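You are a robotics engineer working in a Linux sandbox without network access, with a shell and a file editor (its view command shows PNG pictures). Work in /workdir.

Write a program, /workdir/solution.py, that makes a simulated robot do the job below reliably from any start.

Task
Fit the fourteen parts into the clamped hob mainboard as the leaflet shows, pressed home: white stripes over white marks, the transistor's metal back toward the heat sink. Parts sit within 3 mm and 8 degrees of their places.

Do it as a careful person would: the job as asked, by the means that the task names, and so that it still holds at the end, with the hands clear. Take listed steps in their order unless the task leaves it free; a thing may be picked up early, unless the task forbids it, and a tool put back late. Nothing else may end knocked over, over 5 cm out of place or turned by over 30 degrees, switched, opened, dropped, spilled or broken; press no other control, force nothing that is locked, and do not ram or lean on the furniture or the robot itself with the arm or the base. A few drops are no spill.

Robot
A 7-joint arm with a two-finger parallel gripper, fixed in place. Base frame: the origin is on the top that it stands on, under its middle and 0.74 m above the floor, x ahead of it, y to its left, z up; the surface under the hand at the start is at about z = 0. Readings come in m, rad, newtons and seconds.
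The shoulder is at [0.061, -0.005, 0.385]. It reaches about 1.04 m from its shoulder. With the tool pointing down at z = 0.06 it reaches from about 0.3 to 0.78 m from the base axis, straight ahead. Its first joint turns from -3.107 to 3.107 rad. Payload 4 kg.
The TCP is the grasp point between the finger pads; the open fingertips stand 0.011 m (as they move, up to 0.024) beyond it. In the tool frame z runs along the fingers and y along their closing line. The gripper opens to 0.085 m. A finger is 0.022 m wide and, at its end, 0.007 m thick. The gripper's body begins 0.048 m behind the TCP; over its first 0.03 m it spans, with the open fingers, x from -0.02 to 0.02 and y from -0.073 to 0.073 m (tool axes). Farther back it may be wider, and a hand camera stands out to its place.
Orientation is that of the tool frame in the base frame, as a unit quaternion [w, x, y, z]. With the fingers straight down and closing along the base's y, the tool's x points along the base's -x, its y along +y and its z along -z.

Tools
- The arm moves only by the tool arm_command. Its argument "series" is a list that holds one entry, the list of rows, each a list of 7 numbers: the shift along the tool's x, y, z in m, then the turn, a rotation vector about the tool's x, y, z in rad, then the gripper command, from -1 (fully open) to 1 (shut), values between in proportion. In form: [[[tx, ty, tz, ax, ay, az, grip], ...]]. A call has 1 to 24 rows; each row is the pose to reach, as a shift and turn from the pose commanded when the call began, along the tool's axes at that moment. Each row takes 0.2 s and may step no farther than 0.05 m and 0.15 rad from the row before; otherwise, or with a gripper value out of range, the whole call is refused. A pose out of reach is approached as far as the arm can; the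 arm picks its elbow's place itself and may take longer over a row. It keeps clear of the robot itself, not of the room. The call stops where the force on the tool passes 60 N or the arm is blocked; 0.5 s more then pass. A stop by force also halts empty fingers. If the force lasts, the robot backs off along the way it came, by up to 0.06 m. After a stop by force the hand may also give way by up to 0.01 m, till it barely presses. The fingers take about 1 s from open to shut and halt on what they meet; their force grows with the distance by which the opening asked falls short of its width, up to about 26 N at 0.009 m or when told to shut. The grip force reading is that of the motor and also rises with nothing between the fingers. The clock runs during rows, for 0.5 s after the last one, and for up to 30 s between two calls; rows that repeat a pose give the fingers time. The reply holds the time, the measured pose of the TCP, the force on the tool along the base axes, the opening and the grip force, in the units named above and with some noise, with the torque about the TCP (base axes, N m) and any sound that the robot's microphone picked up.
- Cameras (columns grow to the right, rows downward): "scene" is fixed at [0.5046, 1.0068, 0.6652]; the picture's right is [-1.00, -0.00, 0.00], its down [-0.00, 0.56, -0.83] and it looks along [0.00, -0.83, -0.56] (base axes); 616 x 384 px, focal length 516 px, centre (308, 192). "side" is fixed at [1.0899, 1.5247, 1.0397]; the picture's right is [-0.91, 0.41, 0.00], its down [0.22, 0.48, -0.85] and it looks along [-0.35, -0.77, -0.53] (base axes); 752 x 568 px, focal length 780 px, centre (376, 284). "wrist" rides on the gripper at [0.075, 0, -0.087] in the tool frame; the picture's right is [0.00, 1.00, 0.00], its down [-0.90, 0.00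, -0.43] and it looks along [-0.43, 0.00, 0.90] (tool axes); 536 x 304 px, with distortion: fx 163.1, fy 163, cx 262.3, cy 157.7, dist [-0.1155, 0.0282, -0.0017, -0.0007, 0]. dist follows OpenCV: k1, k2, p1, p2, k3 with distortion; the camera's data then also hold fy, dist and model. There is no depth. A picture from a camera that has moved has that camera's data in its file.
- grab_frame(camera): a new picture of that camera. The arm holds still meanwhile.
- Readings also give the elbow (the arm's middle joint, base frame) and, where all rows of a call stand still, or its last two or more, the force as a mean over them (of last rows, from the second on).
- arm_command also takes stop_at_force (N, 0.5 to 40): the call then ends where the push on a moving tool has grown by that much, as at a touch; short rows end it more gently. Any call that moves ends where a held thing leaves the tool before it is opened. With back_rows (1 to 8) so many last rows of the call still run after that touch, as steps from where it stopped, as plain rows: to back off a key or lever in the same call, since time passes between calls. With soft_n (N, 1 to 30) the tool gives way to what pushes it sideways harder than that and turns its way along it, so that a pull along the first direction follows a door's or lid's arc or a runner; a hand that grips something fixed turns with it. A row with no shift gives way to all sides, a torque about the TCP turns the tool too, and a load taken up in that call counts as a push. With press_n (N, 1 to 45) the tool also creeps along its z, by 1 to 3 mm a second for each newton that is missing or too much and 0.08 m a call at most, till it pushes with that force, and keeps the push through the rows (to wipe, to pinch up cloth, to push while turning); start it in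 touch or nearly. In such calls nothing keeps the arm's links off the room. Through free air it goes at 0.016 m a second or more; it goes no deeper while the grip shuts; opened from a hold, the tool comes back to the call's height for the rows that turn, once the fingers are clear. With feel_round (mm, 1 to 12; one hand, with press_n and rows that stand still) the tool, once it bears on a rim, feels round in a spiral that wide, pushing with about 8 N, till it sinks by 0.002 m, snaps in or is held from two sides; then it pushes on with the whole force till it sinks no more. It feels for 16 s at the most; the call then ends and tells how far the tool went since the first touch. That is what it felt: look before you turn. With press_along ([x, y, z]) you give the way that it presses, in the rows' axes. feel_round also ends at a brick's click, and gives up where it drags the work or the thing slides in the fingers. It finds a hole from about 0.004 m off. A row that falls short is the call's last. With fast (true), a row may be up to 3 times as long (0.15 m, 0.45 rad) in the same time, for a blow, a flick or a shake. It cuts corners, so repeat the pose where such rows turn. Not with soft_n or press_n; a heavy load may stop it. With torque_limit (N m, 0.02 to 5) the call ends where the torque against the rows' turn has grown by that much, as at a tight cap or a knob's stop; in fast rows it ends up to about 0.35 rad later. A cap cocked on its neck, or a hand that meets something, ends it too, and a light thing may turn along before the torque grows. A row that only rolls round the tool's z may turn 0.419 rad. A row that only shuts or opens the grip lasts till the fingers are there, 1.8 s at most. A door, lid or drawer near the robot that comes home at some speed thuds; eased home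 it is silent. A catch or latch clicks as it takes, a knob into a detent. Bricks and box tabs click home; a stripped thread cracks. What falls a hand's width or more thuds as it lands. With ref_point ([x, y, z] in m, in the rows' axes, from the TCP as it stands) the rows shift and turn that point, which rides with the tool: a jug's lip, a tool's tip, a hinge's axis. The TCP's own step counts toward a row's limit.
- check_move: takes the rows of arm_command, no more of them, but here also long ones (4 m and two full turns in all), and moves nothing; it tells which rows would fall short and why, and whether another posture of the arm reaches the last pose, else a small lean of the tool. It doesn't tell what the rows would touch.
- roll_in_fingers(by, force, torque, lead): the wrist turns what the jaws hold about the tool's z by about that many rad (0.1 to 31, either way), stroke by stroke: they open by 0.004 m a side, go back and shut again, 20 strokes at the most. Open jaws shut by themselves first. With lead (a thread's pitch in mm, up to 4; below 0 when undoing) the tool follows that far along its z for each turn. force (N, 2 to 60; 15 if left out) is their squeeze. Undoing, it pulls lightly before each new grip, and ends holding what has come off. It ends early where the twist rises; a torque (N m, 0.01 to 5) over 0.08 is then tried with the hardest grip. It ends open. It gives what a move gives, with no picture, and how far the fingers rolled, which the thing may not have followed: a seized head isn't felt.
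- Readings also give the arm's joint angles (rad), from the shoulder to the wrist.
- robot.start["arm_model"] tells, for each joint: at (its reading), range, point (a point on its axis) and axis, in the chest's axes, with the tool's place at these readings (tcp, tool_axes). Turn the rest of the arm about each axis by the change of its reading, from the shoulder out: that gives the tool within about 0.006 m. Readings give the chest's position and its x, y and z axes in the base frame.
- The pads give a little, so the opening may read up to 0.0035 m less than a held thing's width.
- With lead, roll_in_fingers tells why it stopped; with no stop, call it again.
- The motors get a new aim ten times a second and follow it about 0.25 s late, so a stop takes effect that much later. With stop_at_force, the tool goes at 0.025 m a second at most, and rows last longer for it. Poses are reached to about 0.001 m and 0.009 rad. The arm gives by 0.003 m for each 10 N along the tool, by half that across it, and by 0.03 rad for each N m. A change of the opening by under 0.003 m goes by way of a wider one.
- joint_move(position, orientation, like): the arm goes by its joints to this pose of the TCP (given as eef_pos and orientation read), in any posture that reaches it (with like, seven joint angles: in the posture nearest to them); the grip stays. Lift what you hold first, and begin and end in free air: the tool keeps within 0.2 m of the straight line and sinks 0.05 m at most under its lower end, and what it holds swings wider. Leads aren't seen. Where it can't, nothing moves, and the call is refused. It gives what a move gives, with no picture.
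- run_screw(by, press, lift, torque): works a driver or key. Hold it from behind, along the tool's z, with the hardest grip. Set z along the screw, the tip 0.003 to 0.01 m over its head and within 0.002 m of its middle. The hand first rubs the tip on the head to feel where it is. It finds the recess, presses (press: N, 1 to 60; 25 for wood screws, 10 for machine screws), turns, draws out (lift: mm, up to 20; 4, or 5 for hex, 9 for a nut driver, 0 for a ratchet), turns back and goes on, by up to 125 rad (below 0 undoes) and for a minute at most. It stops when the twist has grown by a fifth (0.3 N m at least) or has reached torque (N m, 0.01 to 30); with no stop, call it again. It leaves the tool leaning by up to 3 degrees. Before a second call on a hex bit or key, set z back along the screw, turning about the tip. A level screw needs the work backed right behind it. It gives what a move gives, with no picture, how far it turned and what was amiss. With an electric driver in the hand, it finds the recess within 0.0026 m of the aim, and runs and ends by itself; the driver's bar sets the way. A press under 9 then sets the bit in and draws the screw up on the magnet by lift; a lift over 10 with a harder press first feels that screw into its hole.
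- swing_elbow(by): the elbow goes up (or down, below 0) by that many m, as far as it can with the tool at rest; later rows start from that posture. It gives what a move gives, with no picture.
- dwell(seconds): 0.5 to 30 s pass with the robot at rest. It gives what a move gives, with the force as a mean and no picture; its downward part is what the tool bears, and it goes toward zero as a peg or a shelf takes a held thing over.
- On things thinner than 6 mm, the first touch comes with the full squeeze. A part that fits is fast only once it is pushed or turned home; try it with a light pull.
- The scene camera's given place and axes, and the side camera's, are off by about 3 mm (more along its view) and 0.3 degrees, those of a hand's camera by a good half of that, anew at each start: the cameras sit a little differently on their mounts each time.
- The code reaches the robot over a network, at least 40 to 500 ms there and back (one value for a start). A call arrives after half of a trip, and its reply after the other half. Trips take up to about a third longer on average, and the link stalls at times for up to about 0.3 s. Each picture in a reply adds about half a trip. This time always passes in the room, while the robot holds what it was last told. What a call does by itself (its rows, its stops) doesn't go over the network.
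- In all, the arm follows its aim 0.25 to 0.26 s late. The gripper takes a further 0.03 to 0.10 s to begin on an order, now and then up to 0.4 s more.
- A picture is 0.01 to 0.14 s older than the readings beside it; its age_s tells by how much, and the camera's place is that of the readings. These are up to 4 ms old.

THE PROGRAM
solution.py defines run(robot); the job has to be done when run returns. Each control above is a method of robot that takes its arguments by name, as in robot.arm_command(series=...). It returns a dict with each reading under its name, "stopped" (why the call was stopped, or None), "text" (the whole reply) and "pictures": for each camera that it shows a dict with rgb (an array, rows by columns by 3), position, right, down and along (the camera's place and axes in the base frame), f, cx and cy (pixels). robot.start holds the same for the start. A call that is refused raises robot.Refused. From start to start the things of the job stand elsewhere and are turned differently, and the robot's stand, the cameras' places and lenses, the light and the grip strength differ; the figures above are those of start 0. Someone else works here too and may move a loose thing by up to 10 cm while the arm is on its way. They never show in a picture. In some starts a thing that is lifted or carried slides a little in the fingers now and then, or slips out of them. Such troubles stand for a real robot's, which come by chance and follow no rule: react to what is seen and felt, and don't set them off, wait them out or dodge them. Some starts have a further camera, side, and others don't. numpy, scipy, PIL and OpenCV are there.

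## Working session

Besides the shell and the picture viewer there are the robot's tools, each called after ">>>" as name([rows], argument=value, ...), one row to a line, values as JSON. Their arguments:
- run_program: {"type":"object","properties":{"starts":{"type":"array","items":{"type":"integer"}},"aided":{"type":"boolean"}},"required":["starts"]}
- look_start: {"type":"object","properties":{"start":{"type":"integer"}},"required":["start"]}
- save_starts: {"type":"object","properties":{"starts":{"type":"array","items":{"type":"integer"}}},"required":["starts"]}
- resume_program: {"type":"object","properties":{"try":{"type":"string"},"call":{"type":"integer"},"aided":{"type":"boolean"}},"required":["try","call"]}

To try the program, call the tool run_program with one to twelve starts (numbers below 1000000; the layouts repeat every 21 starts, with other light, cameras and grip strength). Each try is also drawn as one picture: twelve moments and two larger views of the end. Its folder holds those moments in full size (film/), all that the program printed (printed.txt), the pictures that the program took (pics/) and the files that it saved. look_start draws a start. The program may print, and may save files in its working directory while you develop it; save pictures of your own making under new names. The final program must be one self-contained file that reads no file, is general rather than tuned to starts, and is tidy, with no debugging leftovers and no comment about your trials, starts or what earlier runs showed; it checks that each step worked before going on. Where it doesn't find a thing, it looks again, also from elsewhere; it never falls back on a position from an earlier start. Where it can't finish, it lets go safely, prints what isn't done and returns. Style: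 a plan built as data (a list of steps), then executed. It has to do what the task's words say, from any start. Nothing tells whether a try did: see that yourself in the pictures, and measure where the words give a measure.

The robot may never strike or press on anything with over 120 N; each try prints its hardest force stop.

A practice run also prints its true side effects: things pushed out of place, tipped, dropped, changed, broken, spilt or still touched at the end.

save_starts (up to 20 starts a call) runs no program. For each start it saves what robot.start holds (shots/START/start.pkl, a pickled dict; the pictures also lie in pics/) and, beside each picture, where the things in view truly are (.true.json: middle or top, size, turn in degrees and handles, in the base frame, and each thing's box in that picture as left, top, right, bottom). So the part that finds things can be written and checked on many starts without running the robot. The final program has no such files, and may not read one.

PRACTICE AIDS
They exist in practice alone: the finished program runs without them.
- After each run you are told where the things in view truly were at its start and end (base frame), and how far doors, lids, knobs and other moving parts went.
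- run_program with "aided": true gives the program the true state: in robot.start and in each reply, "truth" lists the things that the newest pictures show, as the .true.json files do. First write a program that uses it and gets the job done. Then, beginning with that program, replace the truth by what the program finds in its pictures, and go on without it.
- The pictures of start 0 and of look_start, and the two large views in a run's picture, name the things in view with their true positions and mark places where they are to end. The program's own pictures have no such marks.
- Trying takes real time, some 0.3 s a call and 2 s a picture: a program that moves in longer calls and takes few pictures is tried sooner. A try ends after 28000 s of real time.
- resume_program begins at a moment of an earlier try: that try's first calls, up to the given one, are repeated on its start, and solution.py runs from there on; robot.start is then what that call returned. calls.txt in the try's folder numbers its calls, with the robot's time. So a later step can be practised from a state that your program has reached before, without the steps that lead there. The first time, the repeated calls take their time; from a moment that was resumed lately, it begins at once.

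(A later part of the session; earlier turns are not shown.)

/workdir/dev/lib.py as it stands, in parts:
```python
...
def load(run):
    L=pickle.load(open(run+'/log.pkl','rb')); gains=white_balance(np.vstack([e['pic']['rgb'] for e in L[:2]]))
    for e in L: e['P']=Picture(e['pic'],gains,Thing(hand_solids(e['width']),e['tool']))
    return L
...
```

```bash
cd /workdir && ls /tmp/*.py runs/ runs/*14* | head -80; cat /tmp/r.py /tmp/c.py /tmp/z.py /tmp/sl.py; cat dev/lib.py dev/ed.py dev/v.sh; mkdir -p old/src6 && cp src/*.py old/src6/
```

```text
/tmp/b0.py
/tmp/c.py
/tmp/can.py
/tmp/f.py
/tmp/mp.py
/tmp/np.py
/tmp/nw.py
/tmp/ov.py
/tmp/q.py
/tmp/q2.py
/tmp/q3.py
/tmp/r.py
/tmp/sl.py
/tmp/st.py
/tmp/t.py
/tmp/t2.py
/tmp/t3.py
/tmp/z.py
/tmp/zz.py

runs/:
003_start0
004_start0
005_start17
006_start0
006_start10
006_start12
006_start3
007_start0
007_start12
007_start18
007_start4
008_start1
008_start10
008_start11
008_start2
008_start3
008_start7
009_start13
009_start15
009_start16
009_start19
009_start20
009_start21
009_start26
009_start29
009_start35
009_start38
009_start6
009_start9
010_start0
010_start1
010_start10
010_start15
010_start3
010_start5
010_start7
010_start9
011_start0
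011_start12
011_start4
012_start0
012_start10
012_start9
013_start0
013_start12
013_start2
013_start6
014_start0
014_start12
014_start14
014_start2
014_start6
014_start8

runs/014_start0:
calls.txt
debug.txt
film
film.png
import pickle,sys
import numpy as np
np.set_printoptions(precision=4,suppress=True,linewidth=200)
LOG,NOTES=pickle.load(open(f'/workdir/runs/{sys.argv[1]}/log.pkl','rb'))
for i in range(int(sys.argv[2]),int(sys.argv[3])+1):
    n,k,r=LOG[i]
    t=[x for x in r.get('truth',[]) if sys.argv[4] in x['name']]
    o={a:b for a,b in k.items() if a not in('series','press_along')}
    print(i,n,len(k['series'][0]) if 'series' in k else '',np.array(k['series'][0][-1])*[1000,1000,1000,1,1,1,1] if 'series' in k else '',o,np.array(r.get('eef_pos',[0]))*1000,r.get('force'),r.get('mean force'),r.get('width'),r.get('heard'),str(r.get('stopped'))[:50],[(x['centre'],x['tilt'],x['yaw']) for x in t])
exec(open('/workdir/dev/lib.py').read())
# can insertions: truth of the part relative to its seat, call by call
R=Run(sys.argv[1]); a,b=int(sys.argv[2]),int(sys.argv[3]); S=R.scene(a); p=[p for p in S.parts if sys.argv[4] in p.name][0]; seat=S.seats(p)[0]
for i in range(a,b+1):
    n,k,r=R.L[i]
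    if n=='grab_frame': continue
    t=[x for x in r.get('truth',[]) if x['name']==TN[p.name]]
    o={a:b for a,b in k.items() if a not in('series','press_along')}
    print(i,list(o.items()),'tool',(apply(inverse(seat),r['eef_pos'])*1000).round(1),'F',(np.array(r['force'])@seat[:3,:3]).round(1),'w',r['width'],r.get('heard') or '',[((apply(inverse(seat),x['centre'])-p.centre)*1000).round().astype(int).tolist()+[x['tilt'],round((x['yaw']-np.arctan2(seat[1,0],seat[0,0])/DEG+180)%360-180)] for x in t])
import pickle,sys
import numpy as np
LOG,NOTES=pickle.load(open(f'/workdir/runs/{sys.argv[1]}/log.pkl','rb'))
seq={}
for i,(n,k,r) in enumerate(LOG):
    for t in r.get('truth',[]):
        c=tuple(t['centre'])+(t['tilt'],t['yaw'])
        s=seq.setdefault(t['name'],[])
        if not s or s[-1][1]!=c: s.append((i,c))
for n in sys.argv[2:]:
    for name in seq:
        if n in name: print(name,seq[name][-8:])
for i,(n,k,r) in enumerate(LOG):
    if r.get('truth'): print(r['truth'][0]); break
import re,glob
for f in sorted(glob.glob('runs/014_*/debug.txt')):
    cur=None
    for l in open(f):
        if ' move ' in l: name=l.split(' move ')[1].split(' plug')[0]; cur=None
        if ' pressed ' in l: cur=[l.split('pressed')[1].split(']')[0]+']']
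        if ' slide ' in l and cur is not None:
            v=[float(x) for x in re.findall(r'-?\d+\.?\d*',l.split('slide')[1])]; cur.append('%.1f,%.1f,%.1f(%.1f/%.1f)'%(v[0],v[1],v[2],v[3],v[5]))
        if 'top touch' in l and cur: print(f[9:16],name,' '.join(cur),'=>',l.split('top touch')[1].strip()); cur=None
import sys,pickle,glob,time,os
os.environ['OPENBLAS_NUM_THREADS']='1'; os.environ['OMP_NUM_THREADS']='1'
for f in sorted(glob.glob('/workdir/src/[a-z]_*.py')): exec(compile(open(f).read(),f,'exec'))
cv2.setNumThreads(1)
np.set_printoptions(precision=4,suppress=True,linewidth=200,legacy='1.25')
exec([l for l in open('/workdir/dev/dbg.py') if l.startswith('TN')][0])
def debug(*a): pass
RUNS=sorted(glob.glob('/workdir/runs/00[89]_*'),key=lambda r:int(r.split('start')[1])%21)
def load(run):
    L=pickle.load(open(run+'/log.pkl','rb')); gains=white_balance(np.vstack([e['pic']['rgb'] for e in L[:2]]))
    for e in L: e['P']=Picture(e['pic'],gains,Thing(hand_solids(e['width']),e['tool']))
    return L
def truth_of(L,name,i):
    for e in L[i::-1]+L[i:]:
        for t in e['truth']:
            if t['name']==name: return t
def scenery(L,board):
    out=[Thing(board_solids(),board)]; seen=[]
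    for e in L:
        for t in e['truth']:
            if 'pink' in t['name'] and not any(np.linalg.norm(np.subtract(t['centre'],s))<0.05 for s in seen):
                seen.append(t['centre']); out.append(Thing([block('pink',190,146,0,14)],frame(turn(t['yaw']*DEG*Z),(*t['centre'][:2],board[2,3]-0.02))))
            if t['name']=='leaflet' and abs(apply(inverse(board),t['centre'])[0])<0.2 and not any(np.linalg.norm(np.subtract(t['centre'],s))<0.05 for s in seen):
                seen.append(t['centre']); out.append(Thing([Solid('any',[(-96,0),(96,0),(39,265)],-210,210,0)],frame(turn(t['yaw']*DEG*Z),(*t['centre'][:2],board[2,3]-0.02))))
    return out
def overlay(P,part,pose,size=200,others=[]):
    c=apply(pose,part.centre); v=c-P.pose[:3,3]; z=unit(v); x=unit(np.cross(z,Z)) if z[2]>-0.99 else unit(np.cross(z,X)); y=np.cross(z,x)
    s=Sheet(frame(np.stack([x,y,z],1),c),(2.6*part.radius,)*2,2.6*part.radius/size)
    im=np.clip(255*(np.nan_to_num(P.sample(s.points))/200).clip(0)**0.75,0,255).astype(np.uint8)
    eye=apply(inverse(pose),P.pose[:3,3]); h=part.cast(eye,apply(inverse(pose),s.points.reshape(-1,3))-eye)
    lab=np.where(np.isfinite(h.min(0)),np.array([part.paints.index(q.paint) for q in part.solids])[h.argmin(0)]+1,0).reshape(size,size).astype(np.uint8)
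    edge=(cv2.dilate(lab,np.ones((2,2)))!=cv2.erode(lab,np.ones((2,2)))); im[edge]=im[edge]*0.4+np.array([255,0,255])*0.6
    return im
def sheet(tiles,cols,name='v/a.png'):
    tiles=list(tiles)
    while len(tiles)%cols: tiles.append(np.zeros_like(tiles[0]))
    cv2.imwrite(name,np.vstack([np.hstack(tiles[i:i+cols]) for i in range(0,len(tiles),cols)])[...,::-1])

exec(''.join(l for l in open('/workdir/dev/dbg.py') if l.startswith('def pose_text')))

def note(*a): pass
def inhand(*a): pass
def truth_text(*a): return ''
def truth_off(*a): return 0
def tag(p,j): return p

import json
class Run:
    """A program run's pictures and notes."""
    def __init__(s,name):
        s.L,s.N=pickle.load(open(f'/workdir/runs/{name}/log.pkl','rb'))
        fs=sorted(glob.glob(f'/workdir/runs/{name}/pics/*_wrist.png'),key=lambda f:int(f.split('/')[-1].split('_')[0]))[1:]
        s.files=dict(zip([i+1 for i,(n,k,r) in enumerate(s.L) if n=='grab_frame'],fs)); s.start=int(name.split('start')[1])
    def state(s,call):
        r=[r for n,k,r in s.L[:call] if 'eef_pos' in r][-1]; w,x,y,z=r['orientation']
        return frame(Rotation.from_quat([x,y,z,w]).as_matrix(),r['eef_pos']),r['width']
    def note(s,call): return ([n for n in s.N if n['call']<=call] or s.N[:1])[-1]
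    def picture(s,call):
        call=min(s.files,key=lambda c:abs(c-call)); n=s.note(call); f=s.files[call]; d=json.load(open(f[:-3]+'json')); d['rgb']=cv2.imread(f)[...,::-1]
        T,w=s.state(call); return Picture(d,n['gains'],Thing(hand_solids(w),T)).mounted(n['mount'])
    def scene(s,call): return scene_of(s.note(call))
def layout(k):
    n=pickle.load(open(f'/workdir/v/scene{k}.pkl','rb')); return scene_of(n),n['start']
def scene_of(n):
        S=Scene(); S.board.pose=n['board']; S.table=Thing([Solid('table',n['table'][0]/MM,-30,0)],n['table'][1])
        S.foams=[Thing(foam_solids(),p) for p in n['foams']]; S.clutter=n['clutter']
        S.tall[1:]=[Thing([block('any',3000,100,0,900,y=n['wall'][1]/MM)],n['tall'][1]),Thing(leaflet_solids(),n['tall'][2])]
        for p in S.parts: p.pose,p.fitted=n['poses'][p.name]
        return S
def sub(f,a,b,n=1):
    f='/workdir/'+f; s=open(f).read(); assert s.count(a)>=1,(f,a); open(f,'w').write(s.replace(a,b,n))
def between(f,a,b,new):
    f='/workdir/'+f; s=open(f).read(); i=s.index(a); j=s.index(b,i) if b else len(s); open(f,'w').write(s[:i]+new+s[j:])
#!/bin/bash
# compact view of a run's debug file: v.sh RUN FROM TO [extra grep -v]
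awk -v a=$2 -v b=$3 '{n=substr($1,2)+0; if(n>=a&&n<=b)print}' /workdir/runs/$1/debug.txt | grep -v "travel\|   ->\| spot \|grasp\| map \|${4:-zzzz}" | sed -E 's/stopped in row [0-9]+: the force on the tool changed.*/touch/; s/; the commanded pose is now the measured one//; s/([0-9]\.[0-9]{3})[0-9]+/\1/g; s/ None $//; s/, /,/g; s/  +/ /g; s/-?0\.0([],])/0\1/g; s/\.0([],])/\1/g; s/STOP stopped in row . it sank and bears.*/sank/' | grep -v "=====\| sank\|it sank" | cut -c1-170
```

```bash
cd /workdir && mkdir -p dev/tmp && cp /tmp/*.py dev/tmp/ && python3 /tmp/sl.py | cut -c1-330; grep -h "pressed\|firm" runs/014_*/debug.txt | cut -c1-120 | awk '{print $2}' | sort | uniq -c
```

```text
start0/ buzzer  [ 0.  -0.1  5.3] -0.1,-0.1,5.3(-2.5/2.4) 0.0,-0.1,5.3(-3.2/2.6) 0.1,-0.1,5.3(-2.8/2.1) 0.0,-0.2,5.4(-0.5/2.5) 0.0,-0.2,5.3(2.4/1.8) 0.0,-0.2,5.3(3.1/1.8) => [-0.4  0.1  4.6] True 0
start0/ purple can  [-1.  -0.3  5.7] -1.0,-0.2,5.8(-0.5/2.1) -1.0,-0.3,5.7(-2.7/3.0) -1.0,-0.3,5.7(-4.2/2.9) -1.0,-0.3,5.7(-3.4/2.7) -1.0,-0.3,5.7(-1.3/2.2) -1.0,-0.3,5.7(-0.8/2.8) -1.0,-0.3,5.8(2.3/2.4) -1.0,-0.3,5.7(3.9/2.8) => [0.5 0.4 5.1] True 0
start0/ blue can  [ 1.1 -0.2  6.7] 1.1,-0.2,7.0(-1.2/2.0) 1.2,-0.2,7.1(-2.7/2.3) 1.3,-0.3,7.0(-2.0/2.4) 1.3,-0.3,7.1(-0.6/2.9) 1.2,-0.3,7.0(1.5/2.4) 0.1,-0.1,7.4(2.5/2.6) 0.0,-0.0,7.3(3.8/3.1) => [-0.2 -0.9  4.9] True 0
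start12 ring choke  [ 0.5 -0.1  6.8] 0.3,-0.1,6.8(-1.3/2.7) 0.3,-0.2,6.8(-2.9/2.3) 0.3,-0.1,6.9(-2.2/2.6) 0.2,-0.1,6.9(-0.1/2.4) 0.2,-0.1,6.6(2.1/1.8) -0.6,-0.0,6.1(2.2/2.1) -1.0,-0.1,6.1(2.7/2.1) => [-0.6 -0.4  5.2] True 0
start12 buzzer  [-0.1  0.2  5.2] -0.2,0.1,5.2(-1.9/2.4) -0.3,0.2,5.3(-4.3/3.1) -0.2,0.2,5.2(-2.8/2.0) -0.3,0.3,5.3(-1.0/2.9) -0.3,0.2,5.3(0.5/2.7) -0.4,0.2,5.4(2.2/2.9) -1.1,0.2,5.2(3.0/2.6) => [-0.2 -1.1  5.4] True 0
start12 purple can  [-0.5 -1.1  7.9] -0.4,-1.0,7.9(-1.8/2.5) -0.5,-1.0,7.9(-3.9/2.5) -0.5,-1.0,7.9(-2.6/2.2) -0.4,-1.1,7.9(-1.0/2.3) -0.5,-1.1,7.9(1.1/2.5) -0.5,-1.1,8.0(2.9/2.2) => [ 0.4 -0.6 -1.2] False 0
start12 purple can  [ 0.  -0.5  5.2] 0.1,-0.6,5.1(-2.1/2.6) 0.2,-0.5,5.1(-3.7/2.8) 0.2,-0.6,5.1(-2.9/2.6) 0.2,-0.6,5.1(-2.0/2.3) 0.1,-0.5,5.1(-0.7/2.1) 0.1,-0.6,5.1(1.2/2.8) 0.3,-0.6,5.0(2.9/3.0) 0.1,-0.6,5.0(4.8/3.0) => [0.8 0.3 5.4] True 0
start12 blue can  [-1.2 -2.6  3.4] -1.2,-2.7,3.3(-2.3/2.9) -1.3,-2.9,3.2(-4.3/2.2) -1.3,-2.8,3.3(-2.8/2.0) -1.3,-2.8,3.3(-1.3/1.7) -1.3,-2.8,3.2(1.2/3.1) -1.1,-2.6,3.2(3.2/2.2) => [-1.  -0.1  5.9] True 0
start14 relay  [ 0.  -3.6  2.3] -0.0,-3.5,2.3(-2.5/2.9) -0.0,-3.6,2.3(-3.4/2.5) -0.0,-3.5,2.3(-2.7/2.4) 0.0,-3.6,2.3(-0.9/2.2) 0.1,-3.6,2.3(0.6/2.5) -0.0,-3.6,2.3(3.9/2.5) => [ 1.1 -1.2  3.3] True 16
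start2/ buzzer  [-0.6  0.9  4.7] -0.6,0.9,5.0(-1.1/2.9) 0.2,0.6,5.4(-2.6/1.8) 0.3,0.6,5.3(-0.9/2.9) -0.4,0.9,5.1(0.5/2.4) -1.6,1.0,5.3(1.7/2.8) -2.1,1.2,5.1(2.5/2.7) -2.4,1.2,5.1(3.0/2.5) => [-0.2 -0.2  0.3] False 16
start2/ purple can  [-0.6  0.9  8.3] -0.6,0.9,8.3(-2.6/2.8) 2.4,0.4,8.3(-3.4/1.9) 0.8,1.1,6.5(-0.1/1.7) => [-0.6  1.2  5.5] True 16
start8/ buzzer  [-0.8 -0.5  6.1] -0.8,-0.6,6.1(-2.0/1.9) -0.6,-0.6,6.1(-4.4/2.9) -0.7,-0.5,6.0(-2.4/3.0) -0.9,-0.4,6.1(-1.5/2.1) -0.8,-0.5,6.0(0.3/2.9) -1.0,-0.3,6.1(2.4/1.9) -0.9,-0.3,6.1(3.7/3.0) => [0.5 0.2 5. ] True 0
start8/ purple can  [-0.4  0.2  7.7] -0.5,0.3,7.7(-2.0/2.7) -0.4,0.3,7.7(-2.6/2.2) -0.4,0.3,7.7(-2.7/3.2) -0.5,0.2,7.7(-0.6/2.9) -1.9,0.2,6.0(-0.1/1.2) => [-0.7 -0.8  0. ] False 0
start8/ purple can  [-1.4  0.9  6.4] -0.3,0.1,6.5(-1.1/2.7) 0.3,0.2,6.8(-2.7/2.2) 0.2,0.1,6.8(-1.2/2.2) 0.3,0.0,6.8(1.1/2.4) 0.2,0.2,6.8(3.6/2.6) => [ 1.2 -1.2  4.8] True 0
start8/ blue can  [-0.1 -1.2  6.6] -0.0,-1.2,6.7(-1.2/2.4) -0.0,-1.3,6.7(-2.3/2.5) 0.1,-1.3,6.7(-3.9/2.0) -0.0,-1.4,6.6(-2.9/2.1) -0.0,-1.3,6.7(-1.3/2.9) 0.0,-1.2,6.7(-0.5/3.3) -0.0,-1.3,6.7(1.4/2.4) -0.1,-1.2,6.7(4.4/2.8) => [ 1.  -0.6 -0.2] False 0
start8/ blue can  [-0.3  0.2  6.2] 0.6,-0.1,6.6(-1.4/2.1) 1.1,-0.2,6.5(-2.1/2.9) 1.2,-0.4,6.7(-3.1/2.2) 1.3,-0.3,6.7(-0.9/2.5) 0.9,-0.3,6.4(1.1/2.2) -0.1,-0.5,6.6(1.4/2.8) -0.2,-0.7,6.6(2.9/2.6) => [ 0.6 -0.1  4.9] True 0
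     56 firm
     24 pressed
```

```bash
cd /workdir && grep -n "relay" runs/014_start2/debug.txt | grep -v " spot " | cut -c1-230 | head -40; python3 /tmp/z.py 014_start2 relay pink | cut -c1-900; cat /tmp/f.py; ls shots/2 shots/2/pics
```

```text
293:#318 ===== relay 930.6
297:#327 inspect relay 3 (0.59, 0.73, 0.021, True, 'at [170.1, -73.0, 22.7] up [0.12, 0.02, 0.99] yaw -171', 'ERR [1.7, 0.6, -0.3] dyaw 179 tilt 7/0')
303:#327 move relay set_down 6.3 2.8 0.019 0.004 [[-1.0, -0.0, -0.0], [0.0, 0.7, -0.8]] at [285.0, 105.0, 8.0] up [0.0, -1.0, 0.0] yaw 90
314:#342 ===== relay 990.3
318:#352 inspect relay 3 (0.22, 0.47, 0.028, False, 'at [286.6, 100.9, 14.0] up [0.0, 0.0, 1.0] yaw -96', 'ERR [-6.4, 0.7, -8.0] dyaw -1 tilt 0/15')
323:#352 move relay plug_in 11.4 3.8 0.019 0.004 [[1.0, 0.0, 0.0], [0.0, -0.3, -1.0]] at [4.0, -42.0, 28.0] up [0.0, 0.0, 1.0] yaw 0
330:#357 ===== relay 1049.7
334:#364 inspect relay 3 (0.2, 0.45, 0.026, False, 'at [287.4, 100.5, 14.0] up [0.0, 0.0, 1.0] yaw -95', 'ERR [-7.2, 1.2, -8.0] dyaw -1 tilt 0/15')
336:#364 ===== relay 1074.4
344:#382 inspect relay 3 (0.28, 0.55, 0.038, False, 'at [281.9, 100.5, 14.0] up [0.0, 0.0, 1.0] yaw -88', 'ERR [-1.7, 1.1, -8.0] dyaw 5 tilt 0/15')
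349:#382 move relay plug_in 11.4 3.8 0.019 0.004 [[-1.0, -0.0, -0.0], [0.0, 0.3, -1.0]] at [4.0, -42.0, 28.0] up [0.0, 0.0, 1.0] yaw 180
356:#387 ===== relay 1150.3
360:#395 inspect relay 3 (0.26, 0.44, 0.035, False, 'at [279.5, 101.2, 14.0] up [0.0, 0.0, 1.0] yaw -100', 'ERR [0.7, 0.4, -8.0] dyaw -7 tilt 0/15')
365:#395 move relay plug_in 11.1 3.8 0.019 0.004 [[1.0, 0.0, 0.0], [0.0, 0.3, -1.0]] at [4.0, -42.0, 28.0] up [0.0, 0.0, 1.0] yaw 180
372:#401 ===== relay 1203.7
376:#408 inspect relay 3 (0.26, 0.47, 0.04, False, 'at [279.0, 101.3, 14.0] up [0.0, 0.0, 1.0] yaw -84', 'ERR [1.2, 0.4, -8.0] dyaw 7 tilt 0/15')
381:#408 move relay plug_in 11.1 3.8 0.019 0.004 [[-1.0, -0.0, -0.0], [0.0, -0.3, -1.0]] at [4.0, -42.0, 28.0] up [0.0, 0.0, 1.0] yaw 0
388:#413 ===== relay 1244.4
392:#421 inspect relay 3 (0.27, 0.45, 0.038, False, 'at [278.8, 101.2, 14.0] up [0.0, 0.0, 1.0] yaw -97', 'ERR [1.4, 0.4, -7.0] dyaw -5 tilt 0/15')
397:#421 move relay plug_in 11.0 4.0 0.016 0.004 [[0.0, 1.0, 0.0], [0.3, 0.0, -1.0]] at [4.0, -42.0, 28.0] up [0.0, 0.0, 1.0] yaw 0
404:#427 ===== relay 1296.2
408:#434 inspect relay 3 (0.26, 0.49, 0.042, False, 'at [278.9, 100.8, 14.0] up [0.0, 0.0, 1.0] yaw -95', 'ERR [1.3, 0.8, -7.0] dyaw -4 tilt 0/15')
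414:#434 move relay plug_in 11.0 4.0 0.016 0.004 [[-0.0, -1.0, -0.0], [-0.3, 0.0, -1.0]] at [4.0, -42.0, 28.0] up [0.0, 0.0, 1.0] yaw 180
421:#440 ===== relay 1340.3
425:#449 inspect relay 3 (0.27, 0.47, 0.046, False, 'at [278.5, 101.5, 14.0] up [0.0, 0.0, 1.0] yaw -85', 'ERR [1.7, 0.1, -7.0] dyaw 5 tilt 0/15')
432:#449 move relay plug_in 11.0 4.0 0.016 0.004 [[0.0, 1.0, 0.0], [-0.3, 0.0, -1.0]] at [4.0, -42.0, 28.0] up [0.0, 0.0, 1.0] yaw 180
439:#454 ===== relay 1392.1
443:#461 inspect relay 3 (0.26, 0.45, 0.051, False, 'at [278.7, 100.6, 14.0] up [0.0, 0.0, 1.0] yaw -90', 'ERR [1.5, 1.0, -7.0] dyaw 0 tilt 0/15')
448:#461 move relay plug_in 11.0 4.0 0.016 0.004 [[-0.0, -1.0, -0.0], [0.3, 0.0, -1.0]] at [4.0, -42.0, 28.0] up [0.0, 0.0, 1.0] yaw 0
455:#468 ===== relay 1451.1
459:#476 inspect relay 3 (0.28, 0.49, 0.05, False, 'at [278.5, 100.8, 14.0] up [0.0, 0.0, 1.0] yaw -89', 'ERR [1.7, 0.8, -7.0] dyaw 0 tilt 0/15')
465:#476 move relay plug_in 9.3 3.5 0.019 0.004 [[1.0, 0.0, 0.0], [0.0, 0.7, -0.7]] at [4.0, -42.0, 28.0] up [0.0, 0.0, 1.0] yaw 180
472:#482 ===== relay 1503.5
476:#490 inspect relay 3 (0.25, 0.45, 0.053, False, 'at [279.2, 100.6, 14.0] up [0.0, 0.0, 1.0] yaw -91', 'ERR [1.0, 1.0, -7.0] dyaw -2 tilt 0/15')
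481:#490 move relay plug_in 9.3 3.5 0.019 0.004 [[-1.0, -0.0, -0.0], [0.0, -0.7, -0.7]] at [4.0, -42.0, 28.0] up [0.0, 0.0, 1.0] yaw 0
white relay [(385, (-0.15, -0.383, 0.018, 15, 86.0)), (386, (-0.15, -0.383, 0.019, 15, 87.0)), (399, (-0.15, -0.383, 0.018, 15, 87.0)), (400, (-0.15, -0.383, 0.019, 15, 88.0)), (411, (-0.15, -0.383, 0.018, 15, 88.0)), (426, (-0.15, -0.383, 0.018, 15, 89.0)), (453, (-0.15, -0.383, 0.018, 15, 90.0)), (481, (-0.15, -0.383, 0.018, 15, 91.0))]
pink parts block [(799, (-0.218, -0.309, 0.012, 0, 136.0)), (800, (0.385, -0.277, 0.007, 0, -180.0)), (800, (-0.218, -0.309, 0.012, 0, 136.0)), (801, (0.385, -0.277, 0.007, 0, -180.0)), (801, (-0.218, -0.309, 0.012, 0, 136.0)), (802, (0.385, -0.277, 0.007, 0, -180.0)), (802, (-0.218, -0.309, 0.012, 0, 136.0)), (803, (0.385, -0.277, 0.007, 0, -180.0))]
{'name': 'heat sink', 'centre': [0.495, -0.086, 0.019], 'size': [0.08, 0.028, 0.038], 'yaw': 102.0, 'tilt': 0, 'foot_top_z': [0.0, 0.038]}
import pickle,sys
LOG,NOTES=pickle.load(open(f'/workdir/runs/{sys.argv[1]}/log.pkl','rb'))
seen=[]
for i,(n,k,r) in enumerate(LOG):
    for t in r.get('truth',[]):
        if 'pink' in t['name']:
            c=(tuple(t['centre']),t['yaw'],t['tilt'],tuple(t['size']))
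            if c not in seen: seen.append(c); print(i,c)
shots/2:
pics
start.pkl

shots/2/pics:
000_scene.json
000_scene.png
000_scene.true.json
000_side.json
000_side.png
000_side.true.json
000_wrist.json
000_wrist.png
000_wrist.true.json
```

```bash
cd /workdir && python3 /tmp/r.py 014_start2 326 343 relay | cut -c1-260; python3 /tmp/f.py 014_start2 | head -20; cat /tmp/np.py; grep -h -A8 '"white relay"' shots/2/pics/000_scene.true.json | head -30; python3 - <<'E'
import json
for s in (2,23):
    for t in json.load(open(f'/workdir/shots/{s}/pics/000_scene.true.json')):
        if 'relay' in t['name'] or 'pink' in t['name']: print(s,t)
E
```

```text
326 grab_frame   {'camera': 'wrist'} [0] None None None None None [([-0.041, -0.209, 0.02], 0, -171.0)]
327 arm_command 10 [ 38.0859  -7.4381 -33.998    0.2446  -0.1239   0.1105   0.3647] {} [ -39.2 -225.2   66.6] [-0.1, 0.0, 0.9] [-0.08, -0.16, -0.51] 0.0269 None None [([-0.041, -0.209, 0.02], 0, -171.0)]
328 grab_frame   {'camera': 'wrist'} [0] None None None None None [([-0.041, -0.209, 0.02], 0, -171.0)]
329 arm_command 3 [4.0896 0.8741 3.0287 0.     0.     0.     0.3647] {'stop_at_force': 3} [ -39.5 -226.7   61.5] [0.5, 0.4, 0.9] None 0.0269 None None [([-0.041, -0.209, 0.02], 0, -171.0)]
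330 arm_command 6 [10.5087  1.7503 12.3036  0.      0.      0.      0.3647] {'stop_at_force': 3} [ -38.3 -226.5   45. ] [-0.2, 0.2, 0.4] None 0.0269 None None [([-0.041, -0.209, 0.02], 0, -171.0)]
331 arm_command 2 [1.4538 1.2713 2.2284 0.     0.     0.     0.3647] {'stop_at_force': 3} [ -40.1 -226.3   42.2] [-0.4, -0.3, 0.3] None 0.0269 None None [([-0.041, -0.209, 0.02], 0, -171.0)]
332 arm_command 2 [ 0.0941 -0.8123  0.0081  0.      0.      0.      0.3647] {'stop_at_force': 3} [ -40.1 -226.3   42.3] [0.3, -0.8, -0.6] None 0.0269 None None [([-0.041, -0.209, 0.02], 0, -171.0)]
333 arm_command 2 [0. 0. 0. 0. 0. 0. 1.] {} [ -40.2 -226.3   42.5] [-0.5, 1.0, 0.4] [0.15, 0.26, 0.09] 0.02 None None [([-0.041, -0.209, 0.02], 1, -168.0)]
334 arm_command 4 [-16.139   -3.036  -17.9241   0.       0.       0.       1.    ] {} [ -38.7 -225.6   66.5] [0.0, -0.2, -1.6] None 0.0192 None None [([-0.039, -0.209, 0.044], 5, -169.0)]
335 arm_command 22 [ 46.8628  67.9767 -81.7412   0.3054   0.9197   1.3948   1.    ] {} [ -96.1 -325.4   88. ] [0.6, 0.4, 1.2] None 0.0186 None None [([-0.102, -0.329, 0.06], 39, 110.0)]
336 arm_command 16 [ 43.7805 -40.1084  65.8983  -0.2361   0.6446   0.2784   1.    ] {} [-135.  -386.5   42.9] [1.6, 0.6, 15.0] [1.97, 0.28, 14.23] 0.0202 None None [([-0.151, -0.385, 0.019], 16, 85.0)]
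337 arm_command 1 [0. 0. 0. 0. 0. 0. 1.] {} [-135.1 -386.5   42.9] [1.9, 0.6, 14.2] [1.29, 0.11, 14.27] 0.0202 None None [([-0.151, -0.385, 0.018], 16, 85.0)]
338 arm_command 6 [-12.9453   0.0552   9.5861   0.       0.       0.       1.    ] {'stop_at_force': 2} [-135.4 -386.5   42.8] [-0.8, 1.0, 0.1] None 0.0202 None stopped in row 2: the force on the tool changed by [([-0.151, -0.385, 0.019], 16, 85.0)]
339 arm_command 3 [0.2234 0.4336 0.2686 0.     0.     0.     1.    ] {} [-134.9 -384.6   42.9] [1.3, -0.8, 1.5] [0.18, -0.84, 0.83] 0.0202 None None [([-0.151, -0.383, 0.019], 15, 85.0)]
340 arm_command 1 [0.     0.     0.     0.     0.     0.     0.3129] {} [-135.  -384.6   42.1] [-0.5, 0.0, -0.3] [0.13, -0.28, -0.04] 0.0289 None None [([-0.15, -0.383, 0.019], 15, 85.0)]
341 arm_command 2 [ 7.6666  0.0278 -6.4205  0.      0.      0.      0.3129] {} [-135.4 -384.3   52.1] [1.0, -0.4, 0.3] None 0.0289 None None [([-0.15, -0.383, 0.019], 15, 85.0)]
342 arm_command 22 [ 49.466  -44.3237  -1.0214  -0.5615  -0.7468   1.2084   0.5294] {} [-167.4 -429.4   89.9] [0.3, 0.4, -0.1] None 0.02 None None [([-0.15, -0.383, 0.019], 15, 85.0)]
343 arm_command 12 [-19.0545 -24.4584  53.1121   0.       0.       0.6647   0.5294] {} [-184.9 -454.6   37.3] [-0.4, -0.2, -0.1] [0.21, -0.17, -0.14] 0.02 None None [([-0.15, -0.383, 0.019], 15, 85.0)]
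0 ((0.385, -0.277, 0.007), 180.0, 0, (0.19, 0.146, 0.014))
9 ((-0.138, -0.236, 0.012), -164.0, 0, (0.19, 0.146, 0.024))
95 ((0.385, -0.277, 0.007), -180.0, 0, (0.19, 0.146, 0.014))
304 ((-0.137, -0.236, 0.012), -164.0, 0, (0.19, 0.146, 0.024))
305 ((-0.137, -0.235, 0.012), -164.0, 0, (0.19, 0.146, 0.024))
334 ((-0.135, -0.234, 0.029), -164.0, 4, (0.19, 0.146, 0.024))
335 ((-0.158, -0.245, 0.054), 122.0, 36, (0.19, 0.146, 0.024))
336 ((-0.218, -0.31, 0.012), 135.0, 0, (0.19, 0.146, 0.024))
339 ((-0.218, -0.309, 0.012), 136.0, 0, (0.19, 0.146, 0.024))
exec(open('/workdir/dev/lib.py').read())
R=Run(sys.argv[1]); a,b=int(sys.argv[2]),int(sys.argv[3])
cs=[c for c in R.files if a<=c<=b]; print(cs)
sheet([np.clip(255*(R.picture(c).rgb/200).clip(0)**0.75,0,255).astype(np.uint8) for c in cs[:6]],2)
{"time_s": 0.0, "things": [{"name": "heat sink", "centre": [0.495, -0.086, 0.019], "size": [0.08, 0.028, 0.038], "yaw": 102.0, "tilt": 0, "foot_top_z": [0.0, 0.038], "box": [244, 131, 268, 150]}, {"name": "power transistor", "centre": [0.447, -0.277, 0.022], "size": [0.016, 0.005, 0.027], "yaw": 180.0, "tilt": 0, "foot_top_z": [0.008, 0.035]}, {"name": "rectifier module", "centre": [-0.133, -0.235, 0.021], "size": [0.03, 0.005, 0.026], "yaw": -164.0, "tilt": 0, "foot_top_z": [0.008, 0.034], "box": [366, 331, 377, 347]}, {"name": "ring choke", "centre": [0.498, -0.417, 0.008], "size": [0.033, 0.016, 0.042], "yaw": 132.0, "tilt": 90, "foot_top_z": [0.0, 0.016], "box": [352, 122, 366, 133]}, {"name": "black film capacitor", "centre": [0.016, -0.418, 0.009], "size": [0.036, 0.017, 0.034], "yaw": -46.0, "tilt": 90, "foot_top_z": [0.0, 0.017], "box": [414, 252, 434, 272]}, {"name": "control card", "centre": [-0.139, -0.288, 0.025], "size": [0.04, 0.006, 0.034], "yaw": -164.0, "tilt": 0, "foot_top_z":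 [0.008, 0.042], "box": [390, 323, 405, 344]}, {"name": "grey film capacitor", "centre": [0.251, -0.156, 0.01], "size": [0.032, 0.019, 0.036], "yaw": 10.0, "tilt": 90, "foot_top_z": [0.0, 0.019], "box": [286, 196, 302, 212]}, {"name": "small transformer", "centre": [0.213, -0.398, 0.014], "size": [0.021, 0.019, 0.027], "yaw": 175.0, "tilt": 0, "foot_top_z": [0.0, 0.027], "box": [381, 191, 391, 202]}, {"name": "ceramic fuse", "centre": [0.097, -0.377, 0.003], "size": [0.032, 0.006, 0.006], "yaw": 19.0, "tilt": 120, "foot_top_z": [-0.001, 0.007], "box": [389, 232, 399, 243]}, {"name": "yellow film capacitor", "centre": [0.541, -0.26, 0.007], "size": [0.027, 0.013, 0.028], "yaw": 91.0, "tilt": 90, "foot_top_z": [0.0, 0.013], "box": [302, 121, 312, 130]}, {"name": "white relay", "centre": [-0.041, -0.21, 0.02], "size": [0.019, 0.016, 0.022], "yaw": -170.0, "tilt": 0, "foot_top_z": [0.009, 0.031], "box": [341, 294, 352, 306]}, {"name": "blue can capacitor", "centre": [0.147, -0.11, 0.007], "size": [0.015, 0.015, 0.031], "yaw": -176.0, "tilt": 90, "foot_top_z": [0.0, 0.015]}, {"name": "purple can capacitor", "centre": [0.332, -0.427, 0.006], "size": [0.012, 0.012, 0.027], "yaw": -170.0, "tilt": 90, "foot_top_z": [0.0, 0.012], "box": [376, 163, 386, 169]}, {"name": "buzzer", "centre": [-0.083, -0.384, 0.01], "size": [0.016, 0.016, 0.02], "yaw": 137.0, "tilt": 0, "foot_top_z": [0.0, 0.02], "box": [423, 297, 432, 307]}, {"name": "pink parts block", "centre": [0.385, -0.277, 0.007], "size": [0.19, 0.146, 0.014], "yaw": 180.0, "tilt": 0, "foot_top_z": [0.0, 0.014], "box": [293, 133, 360, 191]}]}Traceback (most recent call last):
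  File "<stdin>", line 4, in <module>
TypeError: string indices must be integers, not 'str'
```

```bash
cd /workdir && python3 /tmp/np.py 014_start2 318 352
```

```text
[321, 324, 327, 329, 345, 349, 352]
```

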